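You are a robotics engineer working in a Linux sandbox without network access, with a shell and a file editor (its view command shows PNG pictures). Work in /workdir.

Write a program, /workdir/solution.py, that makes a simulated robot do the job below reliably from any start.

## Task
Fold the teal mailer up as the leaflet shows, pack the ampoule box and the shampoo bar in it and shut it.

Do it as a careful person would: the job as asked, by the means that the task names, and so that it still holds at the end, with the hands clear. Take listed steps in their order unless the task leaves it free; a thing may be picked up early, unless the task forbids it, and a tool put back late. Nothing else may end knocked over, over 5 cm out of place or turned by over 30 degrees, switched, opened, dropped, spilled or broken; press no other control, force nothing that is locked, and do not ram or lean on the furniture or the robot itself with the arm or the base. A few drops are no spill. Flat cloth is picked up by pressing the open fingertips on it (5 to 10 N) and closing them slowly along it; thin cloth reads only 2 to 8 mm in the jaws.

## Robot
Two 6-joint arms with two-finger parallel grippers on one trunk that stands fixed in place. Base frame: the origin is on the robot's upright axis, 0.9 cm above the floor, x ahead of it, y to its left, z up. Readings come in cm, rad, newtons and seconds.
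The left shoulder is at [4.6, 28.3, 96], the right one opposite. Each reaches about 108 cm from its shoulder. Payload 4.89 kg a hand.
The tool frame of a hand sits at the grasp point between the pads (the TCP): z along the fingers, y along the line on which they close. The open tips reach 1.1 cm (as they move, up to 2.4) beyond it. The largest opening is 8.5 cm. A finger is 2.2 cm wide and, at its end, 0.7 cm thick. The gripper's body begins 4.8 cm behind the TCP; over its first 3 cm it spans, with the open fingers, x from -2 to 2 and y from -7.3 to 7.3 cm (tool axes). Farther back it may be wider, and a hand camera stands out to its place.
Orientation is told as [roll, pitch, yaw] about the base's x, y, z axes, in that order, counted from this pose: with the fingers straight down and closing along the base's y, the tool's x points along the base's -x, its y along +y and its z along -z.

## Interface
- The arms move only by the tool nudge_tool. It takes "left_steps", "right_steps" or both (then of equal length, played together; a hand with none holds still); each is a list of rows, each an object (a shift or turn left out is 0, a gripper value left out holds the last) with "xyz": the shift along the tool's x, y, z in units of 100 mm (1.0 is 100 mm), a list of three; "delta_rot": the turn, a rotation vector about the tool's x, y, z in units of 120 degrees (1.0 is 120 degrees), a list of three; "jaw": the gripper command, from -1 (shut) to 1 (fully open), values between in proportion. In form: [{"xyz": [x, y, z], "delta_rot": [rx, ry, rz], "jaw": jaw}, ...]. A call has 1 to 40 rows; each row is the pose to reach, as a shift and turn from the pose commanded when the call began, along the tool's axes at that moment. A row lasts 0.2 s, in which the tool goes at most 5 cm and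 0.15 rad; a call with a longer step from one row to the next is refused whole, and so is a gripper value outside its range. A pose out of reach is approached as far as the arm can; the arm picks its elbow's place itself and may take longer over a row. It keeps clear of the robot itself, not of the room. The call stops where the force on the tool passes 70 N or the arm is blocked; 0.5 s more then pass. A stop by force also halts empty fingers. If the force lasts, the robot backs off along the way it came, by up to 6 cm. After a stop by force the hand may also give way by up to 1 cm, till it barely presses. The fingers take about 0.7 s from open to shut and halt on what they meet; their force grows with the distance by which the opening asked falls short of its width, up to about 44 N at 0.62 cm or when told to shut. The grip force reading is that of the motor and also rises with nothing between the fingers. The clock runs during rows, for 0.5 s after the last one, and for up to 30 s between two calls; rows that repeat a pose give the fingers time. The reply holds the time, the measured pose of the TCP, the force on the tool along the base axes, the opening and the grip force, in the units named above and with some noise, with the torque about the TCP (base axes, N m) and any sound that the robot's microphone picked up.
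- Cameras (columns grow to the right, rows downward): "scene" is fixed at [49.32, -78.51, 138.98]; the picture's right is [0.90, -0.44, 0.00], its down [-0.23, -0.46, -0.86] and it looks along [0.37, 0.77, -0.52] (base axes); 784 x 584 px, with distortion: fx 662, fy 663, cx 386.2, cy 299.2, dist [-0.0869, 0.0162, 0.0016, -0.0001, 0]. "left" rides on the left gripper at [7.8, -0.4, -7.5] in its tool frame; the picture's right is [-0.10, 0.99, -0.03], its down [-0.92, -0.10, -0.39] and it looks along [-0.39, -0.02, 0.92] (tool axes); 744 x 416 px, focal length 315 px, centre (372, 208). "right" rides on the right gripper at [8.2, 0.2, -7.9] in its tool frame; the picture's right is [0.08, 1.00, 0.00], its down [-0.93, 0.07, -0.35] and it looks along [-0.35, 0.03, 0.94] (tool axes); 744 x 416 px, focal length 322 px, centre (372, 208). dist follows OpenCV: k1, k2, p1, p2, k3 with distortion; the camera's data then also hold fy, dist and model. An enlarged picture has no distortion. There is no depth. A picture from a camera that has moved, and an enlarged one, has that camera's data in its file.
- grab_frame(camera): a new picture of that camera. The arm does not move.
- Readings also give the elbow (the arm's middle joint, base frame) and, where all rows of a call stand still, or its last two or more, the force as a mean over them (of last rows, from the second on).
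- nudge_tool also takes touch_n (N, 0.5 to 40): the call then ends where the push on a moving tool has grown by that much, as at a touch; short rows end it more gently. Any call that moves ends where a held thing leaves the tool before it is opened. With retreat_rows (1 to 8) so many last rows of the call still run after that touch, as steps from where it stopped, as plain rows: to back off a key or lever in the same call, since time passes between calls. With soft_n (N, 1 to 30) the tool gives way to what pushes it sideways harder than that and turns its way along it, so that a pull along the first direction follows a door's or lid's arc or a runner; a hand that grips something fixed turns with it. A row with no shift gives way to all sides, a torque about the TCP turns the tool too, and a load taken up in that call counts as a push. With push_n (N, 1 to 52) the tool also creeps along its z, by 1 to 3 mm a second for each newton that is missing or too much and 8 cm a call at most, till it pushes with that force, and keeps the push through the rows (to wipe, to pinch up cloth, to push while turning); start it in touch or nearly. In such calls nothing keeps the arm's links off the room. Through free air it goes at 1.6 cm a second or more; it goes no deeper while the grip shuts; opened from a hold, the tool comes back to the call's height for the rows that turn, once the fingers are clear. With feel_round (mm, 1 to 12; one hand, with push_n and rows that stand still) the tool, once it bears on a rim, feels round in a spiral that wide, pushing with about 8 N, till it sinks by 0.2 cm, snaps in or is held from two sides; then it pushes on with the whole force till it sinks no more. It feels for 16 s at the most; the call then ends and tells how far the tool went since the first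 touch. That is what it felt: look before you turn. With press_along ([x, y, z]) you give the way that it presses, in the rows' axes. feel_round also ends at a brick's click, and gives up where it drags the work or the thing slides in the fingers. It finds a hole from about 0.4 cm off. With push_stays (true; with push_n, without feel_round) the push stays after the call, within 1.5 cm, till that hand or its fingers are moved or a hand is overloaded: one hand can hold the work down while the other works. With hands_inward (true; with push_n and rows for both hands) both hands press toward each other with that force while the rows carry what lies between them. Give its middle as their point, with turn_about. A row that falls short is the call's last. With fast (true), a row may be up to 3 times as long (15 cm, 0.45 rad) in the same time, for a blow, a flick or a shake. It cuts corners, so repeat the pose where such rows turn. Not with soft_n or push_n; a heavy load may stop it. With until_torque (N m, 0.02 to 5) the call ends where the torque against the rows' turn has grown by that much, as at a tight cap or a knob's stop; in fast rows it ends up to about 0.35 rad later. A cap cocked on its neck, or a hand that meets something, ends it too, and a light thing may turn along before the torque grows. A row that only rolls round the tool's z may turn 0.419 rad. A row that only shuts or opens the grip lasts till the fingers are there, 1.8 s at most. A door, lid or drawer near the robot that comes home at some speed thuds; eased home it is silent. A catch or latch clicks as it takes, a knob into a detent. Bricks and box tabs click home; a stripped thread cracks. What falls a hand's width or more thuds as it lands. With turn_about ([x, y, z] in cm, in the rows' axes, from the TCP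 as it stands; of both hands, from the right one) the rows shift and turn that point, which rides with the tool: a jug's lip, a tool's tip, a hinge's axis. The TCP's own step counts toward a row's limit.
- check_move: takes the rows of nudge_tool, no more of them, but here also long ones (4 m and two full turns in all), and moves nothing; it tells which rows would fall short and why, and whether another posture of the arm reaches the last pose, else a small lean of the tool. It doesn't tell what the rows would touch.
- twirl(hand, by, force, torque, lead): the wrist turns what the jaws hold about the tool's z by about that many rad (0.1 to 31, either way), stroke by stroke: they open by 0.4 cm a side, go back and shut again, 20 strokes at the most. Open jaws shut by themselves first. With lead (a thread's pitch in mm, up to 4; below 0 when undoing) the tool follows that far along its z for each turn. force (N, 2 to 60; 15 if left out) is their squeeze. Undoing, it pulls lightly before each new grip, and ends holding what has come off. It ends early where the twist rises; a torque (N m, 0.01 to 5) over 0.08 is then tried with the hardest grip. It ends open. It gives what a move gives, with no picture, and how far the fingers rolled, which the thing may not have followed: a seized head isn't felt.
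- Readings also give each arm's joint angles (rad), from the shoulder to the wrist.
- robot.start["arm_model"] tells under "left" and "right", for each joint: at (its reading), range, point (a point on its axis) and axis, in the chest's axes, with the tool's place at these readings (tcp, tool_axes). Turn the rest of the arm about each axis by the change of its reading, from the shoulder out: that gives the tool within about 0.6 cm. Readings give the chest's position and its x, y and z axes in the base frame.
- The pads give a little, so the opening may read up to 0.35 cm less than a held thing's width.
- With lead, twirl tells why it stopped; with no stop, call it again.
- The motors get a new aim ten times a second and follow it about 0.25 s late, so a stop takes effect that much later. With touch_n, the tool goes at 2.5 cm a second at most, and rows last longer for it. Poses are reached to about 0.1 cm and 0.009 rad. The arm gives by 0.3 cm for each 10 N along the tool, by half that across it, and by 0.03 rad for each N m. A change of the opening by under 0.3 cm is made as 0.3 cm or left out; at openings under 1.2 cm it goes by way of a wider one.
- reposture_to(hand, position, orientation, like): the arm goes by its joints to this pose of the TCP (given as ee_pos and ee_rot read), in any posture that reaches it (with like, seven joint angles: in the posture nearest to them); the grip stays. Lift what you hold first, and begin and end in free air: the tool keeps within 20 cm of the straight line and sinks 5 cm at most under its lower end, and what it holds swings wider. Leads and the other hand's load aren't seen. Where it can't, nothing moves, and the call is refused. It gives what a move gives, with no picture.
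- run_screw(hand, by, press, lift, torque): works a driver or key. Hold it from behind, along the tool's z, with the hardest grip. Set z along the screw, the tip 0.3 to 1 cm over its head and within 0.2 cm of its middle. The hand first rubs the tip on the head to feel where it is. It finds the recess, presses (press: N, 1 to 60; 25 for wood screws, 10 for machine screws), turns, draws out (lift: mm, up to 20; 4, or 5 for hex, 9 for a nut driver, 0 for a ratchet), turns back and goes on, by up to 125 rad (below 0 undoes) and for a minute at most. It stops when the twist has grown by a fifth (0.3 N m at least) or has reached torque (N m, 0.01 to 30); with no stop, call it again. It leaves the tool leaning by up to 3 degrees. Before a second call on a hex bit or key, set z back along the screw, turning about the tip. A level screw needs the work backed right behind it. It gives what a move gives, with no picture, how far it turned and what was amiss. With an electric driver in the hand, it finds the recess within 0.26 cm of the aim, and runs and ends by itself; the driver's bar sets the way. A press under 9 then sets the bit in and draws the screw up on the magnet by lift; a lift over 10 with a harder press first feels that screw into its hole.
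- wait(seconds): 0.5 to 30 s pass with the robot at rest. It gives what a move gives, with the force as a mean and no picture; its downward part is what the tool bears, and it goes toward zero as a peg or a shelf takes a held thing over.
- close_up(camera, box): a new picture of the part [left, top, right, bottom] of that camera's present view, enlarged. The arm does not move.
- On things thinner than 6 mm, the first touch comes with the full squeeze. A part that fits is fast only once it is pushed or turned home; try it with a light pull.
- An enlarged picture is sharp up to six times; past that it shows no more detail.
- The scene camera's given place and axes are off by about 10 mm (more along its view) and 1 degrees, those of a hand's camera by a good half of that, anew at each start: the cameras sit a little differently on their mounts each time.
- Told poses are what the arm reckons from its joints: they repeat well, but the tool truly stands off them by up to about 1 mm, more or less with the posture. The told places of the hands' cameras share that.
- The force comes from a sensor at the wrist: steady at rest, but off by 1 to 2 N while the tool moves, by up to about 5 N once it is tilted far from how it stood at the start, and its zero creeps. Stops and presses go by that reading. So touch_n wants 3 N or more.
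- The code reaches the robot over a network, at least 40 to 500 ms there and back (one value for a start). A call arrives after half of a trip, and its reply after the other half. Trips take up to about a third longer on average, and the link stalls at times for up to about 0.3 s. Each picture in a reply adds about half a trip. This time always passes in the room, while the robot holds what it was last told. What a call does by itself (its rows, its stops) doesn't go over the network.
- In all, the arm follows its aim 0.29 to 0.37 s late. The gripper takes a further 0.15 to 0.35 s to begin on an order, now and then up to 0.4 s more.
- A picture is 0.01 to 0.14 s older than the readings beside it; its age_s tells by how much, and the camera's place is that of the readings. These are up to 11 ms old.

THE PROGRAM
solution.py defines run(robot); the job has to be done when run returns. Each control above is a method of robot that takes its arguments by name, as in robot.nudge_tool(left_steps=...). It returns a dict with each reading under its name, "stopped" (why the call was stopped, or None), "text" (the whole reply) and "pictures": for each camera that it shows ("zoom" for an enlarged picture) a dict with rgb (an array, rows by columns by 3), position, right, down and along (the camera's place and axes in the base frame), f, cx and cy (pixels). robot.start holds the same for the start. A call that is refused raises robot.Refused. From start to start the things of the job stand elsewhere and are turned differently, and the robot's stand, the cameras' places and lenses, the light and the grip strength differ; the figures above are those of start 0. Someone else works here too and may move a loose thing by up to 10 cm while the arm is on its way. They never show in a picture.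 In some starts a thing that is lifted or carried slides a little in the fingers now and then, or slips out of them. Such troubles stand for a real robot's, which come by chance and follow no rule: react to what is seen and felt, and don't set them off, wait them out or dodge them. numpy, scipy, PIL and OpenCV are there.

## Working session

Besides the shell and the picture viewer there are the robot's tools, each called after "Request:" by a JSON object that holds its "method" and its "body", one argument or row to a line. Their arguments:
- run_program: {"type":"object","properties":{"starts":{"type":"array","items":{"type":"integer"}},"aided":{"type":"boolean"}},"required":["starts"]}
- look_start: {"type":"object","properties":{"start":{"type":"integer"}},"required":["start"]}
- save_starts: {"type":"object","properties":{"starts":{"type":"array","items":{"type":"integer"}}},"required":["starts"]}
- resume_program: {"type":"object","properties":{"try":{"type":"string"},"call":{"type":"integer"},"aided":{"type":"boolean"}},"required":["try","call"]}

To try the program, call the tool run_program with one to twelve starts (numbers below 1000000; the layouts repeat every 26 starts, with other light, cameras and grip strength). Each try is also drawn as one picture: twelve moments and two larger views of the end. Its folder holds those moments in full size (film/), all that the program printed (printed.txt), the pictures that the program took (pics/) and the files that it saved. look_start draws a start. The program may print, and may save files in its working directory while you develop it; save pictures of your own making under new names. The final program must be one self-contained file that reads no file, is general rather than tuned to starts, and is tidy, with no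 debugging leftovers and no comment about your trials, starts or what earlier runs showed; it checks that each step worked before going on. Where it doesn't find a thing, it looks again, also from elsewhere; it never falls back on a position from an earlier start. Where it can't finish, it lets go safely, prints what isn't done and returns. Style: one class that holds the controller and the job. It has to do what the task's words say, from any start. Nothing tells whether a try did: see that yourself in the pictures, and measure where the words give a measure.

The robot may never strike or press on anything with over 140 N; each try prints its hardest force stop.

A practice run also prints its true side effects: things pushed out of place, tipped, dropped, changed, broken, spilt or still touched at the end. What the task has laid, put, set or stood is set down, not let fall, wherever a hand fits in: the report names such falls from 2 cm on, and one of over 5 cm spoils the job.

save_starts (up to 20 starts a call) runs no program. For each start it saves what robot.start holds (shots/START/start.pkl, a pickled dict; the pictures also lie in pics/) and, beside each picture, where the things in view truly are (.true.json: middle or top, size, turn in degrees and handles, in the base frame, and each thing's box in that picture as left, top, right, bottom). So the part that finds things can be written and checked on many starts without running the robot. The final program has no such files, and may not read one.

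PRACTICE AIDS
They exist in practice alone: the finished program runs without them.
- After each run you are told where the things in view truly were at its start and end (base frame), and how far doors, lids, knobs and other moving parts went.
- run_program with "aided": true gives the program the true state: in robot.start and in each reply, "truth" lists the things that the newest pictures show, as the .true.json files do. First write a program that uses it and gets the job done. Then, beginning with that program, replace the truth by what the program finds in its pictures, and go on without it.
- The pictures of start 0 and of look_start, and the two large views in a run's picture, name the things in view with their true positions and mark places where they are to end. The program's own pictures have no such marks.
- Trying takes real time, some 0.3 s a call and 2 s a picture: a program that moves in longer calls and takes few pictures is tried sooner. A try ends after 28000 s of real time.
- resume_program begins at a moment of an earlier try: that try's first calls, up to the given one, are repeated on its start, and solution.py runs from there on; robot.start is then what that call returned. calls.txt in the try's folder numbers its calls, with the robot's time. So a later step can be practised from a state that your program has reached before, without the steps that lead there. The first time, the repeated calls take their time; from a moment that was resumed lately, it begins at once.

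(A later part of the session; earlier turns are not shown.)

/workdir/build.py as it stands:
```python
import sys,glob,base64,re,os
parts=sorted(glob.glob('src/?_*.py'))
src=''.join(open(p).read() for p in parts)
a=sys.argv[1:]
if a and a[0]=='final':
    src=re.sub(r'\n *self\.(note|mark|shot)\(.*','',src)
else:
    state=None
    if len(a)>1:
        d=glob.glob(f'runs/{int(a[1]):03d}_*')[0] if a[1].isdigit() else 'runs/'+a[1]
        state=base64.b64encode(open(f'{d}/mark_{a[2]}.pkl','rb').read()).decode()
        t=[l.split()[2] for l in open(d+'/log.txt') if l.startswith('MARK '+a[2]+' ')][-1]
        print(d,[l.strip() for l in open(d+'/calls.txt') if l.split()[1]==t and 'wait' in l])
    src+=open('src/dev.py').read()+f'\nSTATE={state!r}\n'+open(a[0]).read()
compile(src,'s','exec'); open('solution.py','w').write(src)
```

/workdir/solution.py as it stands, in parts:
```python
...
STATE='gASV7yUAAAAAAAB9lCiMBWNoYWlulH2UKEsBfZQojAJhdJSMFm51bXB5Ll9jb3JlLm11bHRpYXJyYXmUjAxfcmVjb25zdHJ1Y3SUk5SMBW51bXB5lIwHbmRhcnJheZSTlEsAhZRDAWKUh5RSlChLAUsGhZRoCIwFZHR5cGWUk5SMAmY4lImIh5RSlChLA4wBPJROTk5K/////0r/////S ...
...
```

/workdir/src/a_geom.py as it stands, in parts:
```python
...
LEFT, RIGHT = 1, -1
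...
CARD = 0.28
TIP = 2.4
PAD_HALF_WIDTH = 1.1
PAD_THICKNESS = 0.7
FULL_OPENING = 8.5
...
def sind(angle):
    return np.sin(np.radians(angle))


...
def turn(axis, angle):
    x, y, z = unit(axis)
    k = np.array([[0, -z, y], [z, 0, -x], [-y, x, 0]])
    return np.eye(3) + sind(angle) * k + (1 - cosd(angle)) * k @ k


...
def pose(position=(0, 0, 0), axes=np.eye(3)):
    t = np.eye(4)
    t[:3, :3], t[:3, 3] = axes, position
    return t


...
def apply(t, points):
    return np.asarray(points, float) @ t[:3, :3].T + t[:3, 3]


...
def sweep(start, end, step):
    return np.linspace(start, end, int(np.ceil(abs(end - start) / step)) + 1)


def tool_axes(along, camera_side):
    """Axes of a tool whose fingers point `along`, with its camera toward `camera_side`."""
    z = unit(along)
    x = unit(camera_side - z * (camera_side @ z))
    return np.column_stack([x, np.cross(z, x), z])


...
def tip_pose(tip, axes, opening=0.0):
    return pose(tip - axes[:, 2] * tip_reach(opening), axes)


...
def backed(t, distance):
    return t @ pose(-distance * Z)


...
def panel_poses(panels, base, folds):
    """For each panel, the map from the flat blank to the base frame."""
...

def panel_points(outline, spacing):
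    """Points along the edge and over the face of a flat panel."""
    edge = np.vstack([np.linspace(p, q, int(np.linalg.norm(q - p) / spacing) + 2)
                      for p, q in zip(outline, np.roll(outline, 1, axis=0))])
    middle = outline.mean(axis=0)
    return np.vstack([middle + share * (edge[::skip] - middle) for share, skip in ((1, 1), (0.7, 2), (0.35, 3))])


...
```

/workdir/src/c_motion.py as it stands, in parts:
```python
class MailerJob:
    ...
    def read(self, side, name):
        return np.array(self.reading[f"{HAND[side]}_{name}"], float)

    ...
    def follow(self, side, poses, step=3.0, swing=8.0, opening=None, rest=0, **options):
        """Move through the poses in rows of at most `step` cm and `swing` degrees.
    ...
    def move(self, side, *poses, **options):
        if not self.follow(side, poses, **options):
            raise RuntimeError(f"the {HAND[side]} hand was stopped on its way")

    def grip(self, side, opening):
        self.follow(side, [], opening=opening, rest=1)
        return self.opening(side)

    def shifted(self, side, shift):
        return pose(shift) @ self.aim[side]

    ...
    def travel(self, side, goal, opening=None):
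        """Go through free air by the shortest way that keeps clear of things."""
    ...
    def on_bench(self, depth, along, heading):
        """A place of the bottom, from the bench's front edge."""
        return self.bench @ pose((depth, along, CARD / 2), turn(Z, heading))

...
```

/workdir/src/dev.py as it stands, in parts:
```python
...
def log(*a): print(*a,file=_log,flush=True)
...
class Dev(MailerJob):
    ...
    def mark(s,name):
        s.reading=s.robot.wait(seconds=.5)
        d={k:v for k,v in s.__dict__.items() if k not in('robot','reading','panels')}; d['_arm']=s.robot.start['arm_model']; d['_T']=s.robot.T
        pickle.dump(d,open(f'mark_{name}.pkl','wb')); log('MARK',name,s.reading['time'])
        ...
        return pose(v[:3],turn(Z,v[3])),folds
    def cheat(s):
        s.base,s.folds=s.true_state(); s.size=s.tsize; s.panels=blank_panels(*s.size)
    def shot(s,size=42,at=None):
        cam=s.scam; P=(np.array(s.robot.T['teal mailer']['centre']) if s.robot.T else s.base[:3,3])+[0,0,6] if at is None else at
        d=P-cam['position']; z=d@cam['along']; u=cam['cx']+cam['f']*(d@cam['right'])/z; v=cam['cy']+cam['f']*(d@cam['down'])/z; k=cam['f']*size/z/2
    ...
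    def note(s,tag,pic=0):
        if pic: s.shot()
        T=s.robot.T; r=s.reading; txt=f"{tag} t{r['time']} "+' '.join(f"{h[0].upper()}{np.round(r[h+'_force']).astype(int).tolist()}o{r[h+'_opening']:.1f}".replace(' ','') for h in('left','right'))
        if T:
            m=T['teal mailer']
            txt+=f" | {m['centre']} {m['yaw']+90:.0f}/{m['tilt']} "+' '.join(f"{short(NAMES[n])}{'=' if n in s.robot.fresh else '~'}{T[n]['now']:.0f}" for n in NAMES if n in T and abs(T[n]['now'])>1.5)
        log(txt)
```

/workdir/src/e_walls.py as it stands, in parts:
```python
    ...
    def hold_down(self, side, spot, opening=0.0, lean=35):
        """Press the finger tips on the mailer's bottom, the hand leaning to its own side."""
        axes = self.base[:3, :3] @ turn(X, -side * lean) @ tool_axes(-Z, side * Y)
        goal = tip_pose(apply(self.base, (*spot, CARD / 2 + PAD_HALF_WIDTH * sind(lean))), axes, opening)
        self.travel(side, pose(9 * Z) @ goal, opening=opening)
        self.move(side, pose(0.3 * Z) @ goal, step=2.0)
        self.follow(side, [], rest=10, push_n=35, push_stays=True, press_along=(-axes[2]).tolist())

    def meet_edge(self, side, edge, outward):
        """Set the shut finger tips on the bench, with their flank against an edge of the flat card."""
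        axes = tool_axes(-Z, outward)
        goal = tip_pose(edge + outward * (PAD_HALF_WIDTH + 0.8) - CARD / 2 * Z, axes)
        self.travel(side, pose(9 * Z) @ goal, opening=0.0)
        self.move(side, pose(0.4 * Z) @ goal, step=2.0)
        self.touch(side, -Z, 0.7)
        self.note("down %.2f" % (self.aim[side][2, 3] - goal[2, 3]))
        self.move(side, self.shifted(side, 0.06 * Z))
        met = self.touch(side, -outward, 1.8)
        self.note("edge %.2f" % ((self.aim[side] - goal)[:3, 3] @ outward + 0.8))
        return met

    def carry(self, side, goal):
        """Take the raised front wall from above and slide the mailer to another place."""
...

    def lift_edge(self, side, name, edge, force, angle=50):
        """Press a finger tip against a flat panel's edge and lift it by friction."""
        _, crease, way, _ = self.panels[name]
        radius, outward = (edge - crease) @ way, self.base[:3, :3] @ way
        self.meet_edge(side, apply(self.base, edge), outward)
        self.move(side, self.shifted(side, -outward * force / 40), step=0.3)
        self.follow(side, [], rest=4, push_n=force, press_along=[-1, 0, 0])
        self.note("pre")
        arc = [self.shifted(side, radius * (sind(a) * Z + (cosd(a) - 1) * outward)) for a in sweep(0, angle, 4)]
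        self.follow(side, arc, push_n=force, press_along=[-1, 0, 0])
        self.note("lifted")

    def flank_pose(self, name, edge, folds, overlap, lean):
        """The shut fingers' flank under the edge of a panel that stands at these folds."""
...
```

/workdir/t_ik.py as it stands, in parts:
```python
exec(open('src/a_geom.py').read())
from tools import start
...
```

View /workdir/view/m.png

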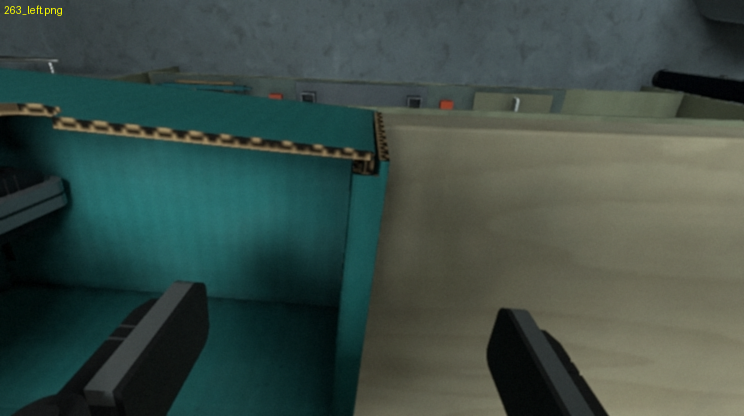

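```bash
cd /workdir
python3 - <<'E'
p='src/e_walls.py'; s=open(p).read()
s=s.replace('''    def lift_edge(self, side, name, edge, force, angle=50):
        """Press a finger tip against a flat panel's edge and lift it by friction."""
        _, crease, way, _ = self.panels[name]
        radius, outward = (edge - crease) @ way, self.base[:3, :3] @ way
''','''    def lift_edge(self, side, name, edge, radius, force, angle):
        """Press a finger tip against a flat panel's edge and lift it by friction."""
        outward = self.base[:3, :3] @ self.panels[name][2]
''').replace("for a in sweep(0, angle, 4)]\n        self.follow(side, arc","for a in sweep(0, angle, 3)]\n        self.follow(side, arc")
s=s.replace('''        goal = tip_pose(apply(self.base, (*spot, CARD / 2 + PAD_HALF_WIDTH * sind(lean))), axes, opening)
        self.travel(side, pose(9 * Z) @ goal, opening=opening)
        self.move(side, pose(0.3 * Z) @ goal, step=2.0)
        self.follow(side, [], rest=10, push_n=35, push_stays=True, press_along=(-axes[2]).tolist())
''','''        self.bear_on(side, tip_pose(apply(self.base, (*spot, CARD / 2 + PAD_HALF_WIDTH * sind(lean))), axes, opening), opening)

    def steady(self, side):
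        """Press both finger tips on the outer rim of a finished side wall."""
        length, _, height = self.size
        axes = turn(X, -side * 30) @ tool_axes(-Z, side * Y)
        rim = np.array([-1.3, side * (length / 2 + 0.1), height + 0.1])
        self.bear_on(side, self.base @ tip_pose(rim + 0.45 * axes[:, 0], axes, 4.5), 4.5)

    def bear_on(self, side, goal, opening):
        self.travel(side, pose(1.5 * Z) @ goal, opening=opening)
        self.move(side, pose(0.3 * Z) @ goal, step=0.6)
        self.follow(side, [], rest=10, push_n=35, push_stays=True, press_along=(-goal[2, :3]).tolist())

    def step_back(self, side):
        """Take a hand off the mailer and out of the other hand's way."""
        length, _, height = self.size
        self.move(side, backed(self.aim[side], 1.5))
        self.travel(side, self.base @ pose((-3, side * (length / 2 + 12), height + 10), tool_axes(-Z - 0.4 * side * Y, side * Y)))
''')
s=s.replace('''        self.travel(side, pose(9 * Z) @ goal, opening=0.0)
        self.move(side, pose(0.4 * Z) @ goal, step=2.0)''','''        self.travel(side, pose(2 * Z) @ goal, opening=0.0)
        self.move(side, pose(0.4 * Z) @ goal, step=0.8)''')
open(p,'w').write(s)
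open('src/f_sides.py','w').write('''
    # ------------------------------------------------------------ the side walls

    def raise_side(self, side):
        """Lift a side strip by its edge and push its outer wall up against the ears."""
        length, _, height = self.size
        edge = np.array([-0.4, side * (length / 2 + 2 * height + 0.38), 0])
        self.lift_edge(side, ("inner", side), edge, height, 12, 58)
        stages = [(2, 60, 0.4, 10), (12, 58, 1.4, 25), (35, 52, 2.0, 25), (60, 48, 2.4, 22), (92, 45, 2.6, 15)]
        path = [self.flank_pose(("inner", side), edge, strip_folds(side, outer, roll / 2, roll / 2), overlap, lean)
                for outer, roll, overlap, lean in between(stages, 3)]
        self.move(side, *path, step=1.2, rest=10)
        self.note("raised")
        self.move(side, *path[:5:-1], pose(3 * side * self.base[:3, 1] + Z) @ path[5])
        self.folds.update(strip_folds(side, 48, 15, 10))

    def roll_side(self, side):
        """Roll the inner wall over between the open fingers and seat its tabs; True if they click."""
        length, _, height = self.size
        upright = tool_axes(0.1 * X - Z, -X)
        stages = [(25, 15, 10, 4.0, 2.0), (50, 30, 20, 3.8, 2.0), (75, 50, 25, 3.6, 2.0), (91, 62, 28, 3.2, 2.2),
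                  (91, 80, 40, 3.0, 2.8), (90, 85, 65, 4.6, 4.4), (90, 85, 72, height - 1.1, height - 1.3)]
        for number, (outer, top, inner, inside, outside) in enumerate(between(stages, 2)):
            poses = panel_poses(self.panels, np.eye(4), strip_folds(side, outer, top, inner))
            on_inner = apply(poses["inner", side], (-0.5, side * (length / 2 + height + 0.68 + inside), -CARD / 2))
            on_outer = apply(poses["outer", side], (-0.5, side * (length / 2 + height - outside), -CARD / 2))
            chord = on_outer - on_inner
            opening = np.linalg.norm(chord)
            axes = turn(X, -side * min(50, np.degrees(np.arctan2(-chord[2], side * chord[1])))) @ upright
            goal = self.base @ tip_pose(on_inner + side * axes[:, 1] * opening / 2, axes, opening)
            if number == 0:
                self.travel(side, goal, opening=opening)
            else:
                self.move(side, goal, opening=opening, step=0.8, rest=1)
        self.note("rolled")
        stages = [(1.2, 1.1, 0), (1.1, 1.2, 4), (0.9, 1.35, 10), (0.65, 1.4, 12), (0.4, 1.25, 5), (0.34, 0.7, 0)]
        for inward, level, lean in stages:
            tip = np.array([-0.5, side * (length / 2 - inward), level])
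            self.move(side, self.base @ tip_pose(tip, turn(X, -side * lean) @ upright), opening=0.0, step=0.15, swing=2, rest=3)
            self.note("pinch")
        self.move(side, self.shifted(side, 0.5 * Z), opening=1.8, rest=4)
        self.grip(side, FULL_OPENING)
        palm = np.array([-1.0, side * (length / 2 - 0.34), height + 0.6])
        self.move(side, self.base @ pose(palm + PALM * upright[:, 2], upright), step=0.5)
        self.follow(side, [], rest=14, push_n=25)
        self.note("seated")
        self.move(side, backed(self.aim[side], 7.5))
        self.folds.update(strip_folds(side, 90, 90, 90))
''')
p='src/a_geom.py'; s=open(p).read()
s=s.replace("TIP = 2.4\n","TIP = 2.4\nPALM = 4.8\n")
s=s.replace('''def tool_axes(''','''def between(stages, parts):
    """The stages with evenly spread ones put in between."""
    stages = np.array(stages, float)
    return np.vstack([np.linspace(a, b, parts, endpoint=False) for a, b in zip(stages, stages[1:])] + [stages[-1]])


def tool_axes(''')
s=s.replace('''def panel_points(''','''def strip_folds(side, outer, top, inner):
    return {("outer", side): outer, ("top", side): top, ("inner", side): inner}


def panel_points(''')
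open(p,'w').write(s)
p='src/dev.py'; s=open(p).read()
s=s.replace('''    def cheat(s):
''','''    def cheat(s):
        if s.size is not None:
            for c in ('scene','left','right'): s.robot.grab_frame(camera=c)
''')
open(p,'w').write(s)
E
cat > x5.py <<'E'
def run(robot):
    j=Dev(robot,STATE); Dev.locate=Dev.cheat; j.cheat(); L,W,H=j.size; log(j.size)
    j.step_back(RIGHT); j.steady(LEFT); j.note('steady'); j.cheat()
    j.raise_side(RIGHT); j.cheat(); j.note('let'); j.roll_side(RIGHT); j.cheat(); j.note('done')
    j.step_back(LEFT); j.step_back(RIGHT)
    j.carry(LEFT,j.on_bench(8,3,0)); j.cheat(); j.note('carried',1); j.step_back(LEFT)
    j.mark('sides')
E
python3 build.py x5.py 35 click
```

```text
runs/035_start4 ['209 463.0 s wait']
```

```bash
cd /workdir && cat src/a_geom.py && cat src/c_motion.py
```

```text
"""Fold a roll-end mailer, pack the ampoule box and the shampoo bar in it and shut it.

Lengths are in cm and angles in degrees. The mailer's own frame sits in the middle of its
bottom: X points to the back wall, Y to the left side wall and Z up. A side is +1 (left) or
-1 (right), and each hand works on the side of the same sign.
"""
import itertools
import re

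import cv2
import numpy as np
from scipy.optimize import least_squares
from scipy.spatial.transform import Rotation

X, Y, Z = np.eye(3)
LEFT, RIGHT = 1, -1
HAND = {LEFT: "left", RIGHT: "right"}
FINGERS_DOWN = np.diag([-1.0, 1.0, -1.0])
CARD = 0.28
TIP = 2.4
PALM = 4.8
PAD_HALF_WIDTH = 1.1
PAD_THICKNESS = 0.7
FULL_OPENING = 8.5
ROOM = 2.0


# ---------------------------------------------------------------- geometry

def unit(v):
    v = np.asarray(v, float)
    return v / np.linalg.norm(v)


def sind(angle):
    return np.sin(np.radians(angle))


def cosd(angle):
    return np.cos(np.radians(angle))


def turn(axis, angle):
    x, y, z = unit(axis)
    k = np.array([[0, -z, y], [z, 0, -x], [-y, x, 0]])
    return np.eye(3) + sind(angle) * k + (1 - cosd(angle)) * k @ k


def rotvec(matrix):
    return Rotation.from_matrix(matrix).as_rotvec()


def pose(position=(0, 0, 0), axes=np.eye(3)):
    t = np.eye(4)
    t[:3, :3], t[:3, 3] = axes, position
    return t


def turn_about(point, axis, angle):
    axes = turn(axis, angle)
    return pose(point - axes @ point, axes)


def apply(t, points):
    return np.asarray(points, float) @ t[:3, :3].T + t[:3, 3]


def blend(a, b, share):
    swing = Rotation.from_rotvec(share * rotvec(a[:3, :3].T @ b[:3, :3])).as_matrix()
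    return pose(a[:3, 3] + share * (b[:3, 3] - a[:3, 3]), a[:3, :3] @ swing)


def path_length(poses):
    """The length of a way, with ten cm for each radian of turn."""
    return sum(np.linalg.norm((b - a)[:3, 3]) + 7 * np.linalg.norm((b - a)[:3, :3]) for a, b in zip(poses, poses[1:]))


def sweep(start, end, step):
    return np.linspace(start, end, int(np.ceil(abs(end - start) / step)) + 1)


def between(stages, parts):
    """The stages with evenly spread ones put in between."""
    stages = np.array(stages, float)
    return np.vstack([np.linspace(a, b, parts, endpoint=False) for a, b in zip(stages, stages[1:])] + [stages[-1]])


def tool_axes(along, camera_side):
    """Axes of a tool whose fingers point `along`, with its camera toward `camera_side`."""
    z = unit(along)
    x = unit(camera_side - z * (camera_side @ z))
    return np.column_stack([x, np.cross(z, x), z])


def tip_reach(opening):
    """How far the finger tips stand beyond the TCP at this opening."""
    return np.sqrt(5.75 ** 2 - (opening / 2 - 0.55) ** 2) - 3.32


def tip_pose(tip, axes, opening=0.0):
    return pose(tip - axes[:, 2] * tip_reach(opening), axes)


def finger_corners():
    """Corners of the shut fingers in the tool's frame."""
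    outline = [(1.1, 0.7, TIP), (0.7, 1.3, 1.8), (1.1, 0.7, -1.35), (0.7, 1.3, -1.0)]
    return np.array([(i * x, k * y, z) for x, y, z in outline for i in (-1, 1) for k in (-1, 1)])


def pushing_pose(point, normal, axes):
    """The pose in which the shut fingers' leading corner meets a face at this point."""
    corners = finger_corners()[:8] @ axes.T
    middle = corners[:4].mean(axis=0)
    return pose(point - middle + normal * (middle @ normal - (corners @ normal).min()), axes)


def backed(t, distance):
    return t @ pose(-distance * Z)


def hand_bars(opening):
    """Half a hand as rounded bars: both ends in the tool's y and z, the radius, and the span in x."""
    h, tip = opening / 2, tip_reach(opening)
    knuckle, elbow = (h + 2.5, tip - 5.0), (5.6 + 0.26 * h, -6.4 - 0.5 * h)
    return [((h + 0.35, tip - 0.35), (h + 0.35, tip - 3.4), 0.35, -1.1, 1.1),
            ((h + 0.9, tip - 1.0), (h + 0.9, tip - 3.4), 0.4, -0.7, 0.7),
            ((h + 1.1, tip - 3.8), knuckle, 0.6, -1.4, 1.4),
            (knuckle, elbow, 0.6, -1.4, 1.4),
            (elbow, (3.0, -8.0), 0.6, -1.4, 1.4),
            ((h + 1.1, tip - 4.2), (1.3, -7.0), 0.6, -2.0, 2.0),
            ((0.0, -6.9), (1.9, -6.9), 2.0, -2.0, 2.0),
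            ((0.0, -12.0), (0.0, -30.0), 3.8, -3.8, 3.8),
            ((0.0, -10.0), (0.0, -11.0), 1.7, -5.4, -3.1),
            ((0.0, -9.9), (0.3, -9.9), 1.9, 3.1, 9.8)]


def hand_points(tool, opening):
    """Points on the outside of a hand."""
    rim = np.c_[cosd(np.arange(0, 360, 45)), sind(np.arange(0, 360, 45))]
    points = []
    for start, end, radius, low, high in hand_bars(opening):
        spine = np.linspace(start, end, 2 + int(abs(end[1] - start[1]) / 4))
        flat = (spine[:, None] + radius * rim).reshape(-1, 2)
        points += [np.c_[np.full(len(flat), x), flat * (mirror, 1)] for x in (low, high) for mirror in (1, -1)]
    return apply(tool, np.vstack(points))


def hand_gap(tool, opening, points):
    """The distance of each point from a hand."""
    local = (points - tool[:3, 3]) @ tool[:3, :3]
    x, y, z = local[:, 0], np.abs(local[:, 1]), local[:, 2]
    gap = np.full(len(points), np.inf)
    for (y0, z0), (y1, z1), radius, low, high in hand_bars(opening):
        dy, dz = y1 - y0, z1 - z0
        share = np.clip(((y - y0) * dy + (z - z0) * dz) / (dy * dy + dz * dz), 0, 1)
        across = np.hypot(y - y0 - share * dy, z - z0 - share * dz) - radius
        along = np.maximum(low - x, x - high)
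        gap = np.minimum(gap, np.hypot(across.clip(0), along.clip(0)) + np.maximum(across, along).clip(None, 0))
    return gap


# ---------------------------------------------------------------- the blank

def blank_panels(length, width, height):
    """The die cut, flat: name -> (parent, point on the crease, way the panel runs, outline)."""
    a, b, h = width / 2, length / 2, height
    ear_y, wing_y, flap_y = b - 0.33, b - 1.12, b - 1.62
    lid_x = a + h
    flap_x = lid_x + width - 0.35
    ear, wing, flap = 0.45 * width, h - 0.95, h - 0.65
    tall = h - 0.27

    def both(half):
        return half + [(x, -y) for x, y in half[::-1]]

    corner = [(flap_x + flap - 2 + 2 * sind(t), flap_y - 2 + 2 * cosd(t)) for t in (0, 30, 60, 90)]
    panels = {
        "base": (None, 0 * X, X, both([(-a, b), (a, b)])),
        "front": ("base", -a * X, -X, both([(-a - h, ear_y), (-a, ear_y)])),
        "back": ("base", a * X, X, both([(a, ear_y), (lid_x, ear_y)])),
        "lid": ("back", lid_x * X, X, both([(lid_x, wing_y), (flap_x, wing_y)])),
        "flap": ("lid", flap_x * X, X, both([(flap_x, flap_y)] + corner)),
    }
    ear_cut = [(0.27, 0), (0.27, ear), (0.75 * tall, ear), (tall - 0.16, ear / 2), (tall, 0)]
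    wing_cut = [(0.028, 0), (0.042, 0.2), (0.085, 0.39), (0.16, 0.57), (0.27, 0.76),
                (0.435, 1), (0.705, 1), (0.895, 0)]
    for s in (LEFT, RIGHT):
        rim, roll = b + h, b + h + 0.68
        foot = roll + h - 0.3
        for wall, way in (("front", -1), ("back", 1)):
            panels[wall + " ear", s] = (wall, s * ear_y * Y, s * Y,
                                        [(way * (a + u), s * (ear_y + v)) for u, v in ear_cut])
        for name, parent, y0, y1, x0, x1 in (("outer", "base", b, rim, a + 0.12, a + 0.12),
                                             ("top", "outer", rim, roll, a - 0.3, a - 0.3),
                                             ("inner", "top", roll, foot, a - 0.3, a - 0.6)):
            outline = [(-x0, s * y0), (x0, s * y0), (x1, s * y1), (-x1, s * y1)]
            panels[name, s] = (parent if name == "outer" else (parent, s), s * y0 * Y, s * Y, outline)
        panels["wing", s] = ("lid", s * wing_y * Y, s * Y,
                             [(lid_x + u * width, s * (wing_y + v * wing)) for u, v in wing_cut])
    return {name: (parent, crease, way, np.c_[outline, np.zeros(len(outline))])
            for name, (parent, crease, way, outline) in panels.items()}


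def panel_poses(panels, base, folds):
    """For each panel, the map from the flat blank to the base frame."""
    poses = {"base": base}
    for name, (parent, crease, way, _) in panels.items():
        if parent is not None:
            poses[name] = poses[parent] @ turn_about(crease, (way[1], -way[0], 0), folds.get(name, 0.0))
    return poses


def strip_folds(side, outer, top, inner):
    return {("outer", side): outer, ("top", side): top, ("inner", side): inner}


def panel_points(outline, spacing):
    """Points along the edge and over the face of a flat panel."""
    edge = np.vstack([np.linspace(p, q, int(np.linalg.norm(q - p) / spacing) + 2)
                      for p, q in zip(outline, np.roll(outline, 1, axis=0))])
    middle = outline.mean(axis=0)
    return np.vstack([middle + share * (edge[::skip] - middle) for share, skip in ((1, 1), (0.7, 2), (0.35, 3))])


# ---------------------------------------------------------------- the arms

def arm_chain(model, chest):
    joints = [0, 1, 3, 4, 5, 6]
    chain = {key: np.array(model[key], float)[joints] for key in ("at", "range", "point", "axis")}
    chain["point"] += chest
    chain["axis"] /= np.linalg.norm(chain["axis"], axis=1)[:, None]
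    chain["tool"] = pose(np.add(model["tcp"], chest), np.array(model["tool_axes"]).T)
    return chain


def arm_forward(chain, joints):
    """The tool's pose, and a point on each joint's axis with that axis."""
    turns = Rotation.from_rotvec(chain["axis"] * (joints - chain["at"])[:, None]).as_matrix()
    t, points, axes = np.eye(4), [], []
    for point, axis, axes_turn in zip(chain["point"], chain["axis"], turns):
        points.append(apply(t, point))
        axes.append(t[:3, :3] @ axis)
        t = t @ pose(point - axes_turn @ point, axes_turn)
    return t @ chain["tool"], np.array(points), np.array(axes)


def arm_inverse(chain, target):
    """Joint angles for a pose, with the elbow and the wrist as at the start; else None."""
    base, shoulder, elbow, wrist, hub, flange = chain["point"]
    across = chain["axis"][1]
    upper, fore = (np.linalg.norm(np.cross(d, across)) for d in (elbow - shoulder, wrist - elbow))
    offset = (hub - base) @ across
    along = target[:3, 2]
    centre = target[:3, 3] - along * ((chain["tool"][:3, 3] - hub) @ chain["tool"][:3, 2]) - base
    span = np.hypot(*centre[:2])
    if span < abs(offset) + 5:
        return None
    heading = np.arctan2(centre[1], centre[0]) - np.arcsin(offset / span)
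    ahead = np.array([np.cos(heading), np.sin(heading), 0])
    side = np.cross(Z, ahead)
    link = np.cross(along, side)
    if np.linalg.norm(link) < 0.12:
        return None
    link = unit(link)
    to_wrist = centre - link * abs((flange - hub) @ chain["axis"][4])
    out, up = to_wrist @ ahead, to_wrist[2]
    bend_cos = (out ** 2 + up ** 2 - upper ** 2 - fore ** 2) / (2 * upper * fore)
    if not -0.95 < bend_cos < 0.975:
        return None
    bend = np.arccos(bend_cos)
    lift = np.arctan2(out, up) - np.arctan2(fore * np.sin(bend), upper + fore * bend_cos)
    low = chain["range"][3, 0]
    pitch = (lift + bend + np.arctan2(link[2], link @ ahead) - low) % (2 * np.pi) + low
    mirror = chain["axis"][0, 2]
    swing = np.arccos(mirror * along @ side)
    joints = np.array([mirror * heading, lift, bend, pitch, swing, 0.0])
    reached, _, axes = arm_forward(chain, joints)
    joints[5] = rotvec(target[:3, :3] @ reached[:3, :3].T) @ axes[5]
    inside = (joints > chain["range"][:, 0] + 0.02) & (joints < chain["range"][:, 1] - 0.02)
    return joints if inside.all() else None


class MailerJob:
    """The controller of both arms and the steps of the job."""

    def __init__(self, robot):
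        self.robot = robot
        self.reading = robot.start
        chest = np.array(robot.start["chest position"])
        self.chain = {s: arm_chain(robot.start["arm_model"][HAND[s]], chest) for s in HAND}
        self.aim = {s: self.tool(s) for s in HAND}
        self.bench = None
        self.size = None
        self.panels = None
        self.base = None
        self.folds = {}
        self.clutter = {}
        self.loaded = None

    # ------------------------------------------------------------ readings

    def read(self, side, name):
        return np.array(self.reading[f"{HAND[side]}_{name}"], float)

    def tool(self, side):
        axes = Rotation.from_euler("xyz", self.read(side, "ee_rot")).as_matrix() @ FINGERS_DOWN
        return pose(self.read(side, "ee_pos"), axes)

    def joints(self, side):
        return np.delete(self.read(side, "joint angles"), 2)

    def opening(self, side):
        return float(np.clip(self.read(side, "opening"), 0, FULL_OPENING))

    def reaches(self, side, poses):
        return all(arm_inverse(self.chain[side], t) is not None for t in poses)

    # ------------------------------------------------------------ motion

    def follow(self, side, poses, step=3.0, swing=8.0, opening=None, rest=0, **options):
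        """Move through the poses in rows of at most `step` cm and `swing` degrees.

        Returns False where the move was stopped on the way.
        """
        path = [self.aim[side]]
        for goal in poses:
            last = path[-1]
            count = max(np.linalg.norm(goal[:3, 3] - last[:3, 3]) / step, 1e-6,
                        np.degrees(np.linalg.norm(rotvec(last[:3, :3].T @ goal[:3, :3]))) / swing)
            count = int(np.ceil(count))
            path += [blend(last, goal, (i + 1) / count) for i in range(count)]
        path = path[1:] + [path[-1]] * rest
        for first in range(0, len(path), 40):
            part, rows = path[first:first + 40], []
            for goal in part:
                shift = np.linalg.inv(self.aim[side]) @ goal
                rows.append({"xyz": (shift[:3, 3] / 10).tolist(),
                             "delta_rot": (np.degrees(rotvec(shift[:3, :3])) / 120).tolist()})
                if opening is not None:
                    rows[-1]["jaw"] = float(np.clip(2 * opening / FULL_OPENING - 1, -1, 1))
            self.reading = self.robot.nudge_tool(**{HAND[side] + "_steps": rows}, **options)
            stopped = self.reading["stopped"]
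            exact = not (stopped or "push_n" in options or "out of reach" in self.reading["text"])
            self.aim[side] = part[-1] if exact else self.tool(side)
            if stopped and "left the tool" in stopped and self.loaded != side:
                row = re.search(r"row (\d+)", stopped)
                done = first + (int(row.group(1)) if row else len(part)) - 1
                return self.follow(side, path[done:], step, swing, opening, **options)
            if stopped:
                return False
        return True

    def move(self, side, *poses, **options):
        if not self.follow(side, poses, **options):
            raise RuntimeError(f"the {HAND[side]} hand was stopped on its way")

    def grip(self, side, opening):
        self.follow(side, [], opening=opening, rest=1)
        return self.opening(side)

    def shifted(self, side, shift):
        return pose(shift) @ self.aim[side]

    def obstacles(self, side):
        """Points on all that this hand has to keep clear of."""
        other = hand_points(self.aim[-side], self.opening(-side))
        return np.vstack([other, self.card_points(), *self.clutter.values()])

    def clearance(self, tool, opening, points):
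        near = points[np.linalg.norm(points - apply(tool, -12 * Z), axis=1) < 25]
        above_bench = hand_points(tool, opening)[:, 2].min() - self.bench[2, 3]
        return min(above_bench, hand_gap(tool, opening, near).min(initial=9.0))

    def swing_path(self, side, start, goal):
        """Poses on a straight line, turning the way that the joints' ranges allow."""
        chain = self.chain[side]
        first, last = arm_inverse(chain, start), arm_inverse(chain, goal)
        if first is None or last is None:
            return None
        count = int(max(np.abs(last - first).max() / 0.2, np.linalg.norm((goal - start)[:3, 3]) / 3)) + 2
        path = [pose(blend(start, goal, share)[:3, 3], arm_forward(chain, first + share * (last - first))[0][:3, :3])
                for share in np.linspace(0, 1, count)[1:-1]]
        return path + [goal] if self.reaches(side, path) else None

    def ways_out(self, side, end, opening, points):
        """Free poses that a straight move links with this one, each with the room left on that move."""
        own = self.clearance(end, opening, points)
        ways = [(end, 0.0)]
        for way in (Z, -end[:3, 2], unit(side * self.base[:3, 1] + 0.3 * Z), unit(Z - self.base[:3, 0])):
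            spare = 0.0
            for distance in range(2, 29, 2):
                place = pose(distance * way) @ end
                if not self.reaches(side, [place]):
                    break
                room = self.clearance(place, opening, points)
                spare = min(spare, room - min(own - 0.3, ROOM))
                if distance % 6 == 4 and room > min(own, ROOM):
                    ways.append((place, spare))
        return own, ways

    def travel(self, side, goal, opening=None):
        """Go through free air by the shortest way that keeps clear of things."""
        start, points = self.tool(side), self.obstacles(side)
        before = self.opening(side)
        after = before if opening is None else opening
        (room_first, firsts), (room_last, lasts) = (self.ways_out(side, start, before, points),
                                                    self.ways_out(side, goal, after, points))
        routes = sorted(itertools.product(firsts, lasts),
                        key=lambda route: path_length([start, route[0][0], route[1][0], goal]))
        best, best_spare = None, -np.inf
        for (first, spare_first), (last, spare_last) in routes:
            spare = min(spare_first, spare_last)
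            path = self.swing_path(side, first, last) if spare > best_spare else None
            for tool in path or []:
                wanted = min(ROOM, room_first - 0.3 + 0.3 * path_length([start, tool]),
                             room_last - 0.3 + 0.3 * path_length([tool, goal]))
                spare = min(spare, self.clearance(tool, after, points) - wanted)
                if spare <= best_spare:
                    break
            if path and spare > best_spare:
                best, best_spare = (first, path), spare
            if best_spare >= 0:
                break
        if best is None or best_spare < -ROOM:
            raise RuntimeError(f"the {HAND[side]} hand has no free way to {np.round(goal[:3, 3])}")
        self.note("travel %.1f %.0f" % (best_spare, path_length([start, best[0], *best[1], goal]))) if best_spare < 0 else 0
        self.aim[side] = start
        if best[0] is not start:
            self.move(side, best[0], step=4.0)
        pause = [best[0]] * (5 if abs(after - before) > 1 else 0)
        self.move(side, *pause, *best[1], goal, step=4.5, swing=8.4, opening=opening)

    # ------------------------------------------------------------ the mailer's state

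    def panel(self, name, folds=None, base=None):
        """Where a panel is, or where it would be with these folds and this place of the bottom."""
        base = self.base if base is None else base
        return panel_poses(self.panels, base, {**self.folds, **(folds or {})})[name]

    def card_points(self, folds=None, base=None, without=()):
        poses = panel_poses(self.panels, self.base if base is None else base, {**self.folds, **(folds or {})})
        return np.vstack([apply(poses[name], panel_points(outline, 0.9))
                          for name, (*_, outline) in self.panels.items() if name not in without])

    def on_bench(self, depth, along, heading):
        """A place of the bottom, from the bench's front edge."""
        return self.bench @ pose((depth, along, CARD / 2), turn(Z, heading))

    def bench_place(self, base=None):
        t = np.linalg.inv(self.bench) @ (self.base if base is None else base)
        return t[0, 3], t[1, 3], np.degrees(np.arctan2(t[1, 0], t[0, 0]))
```

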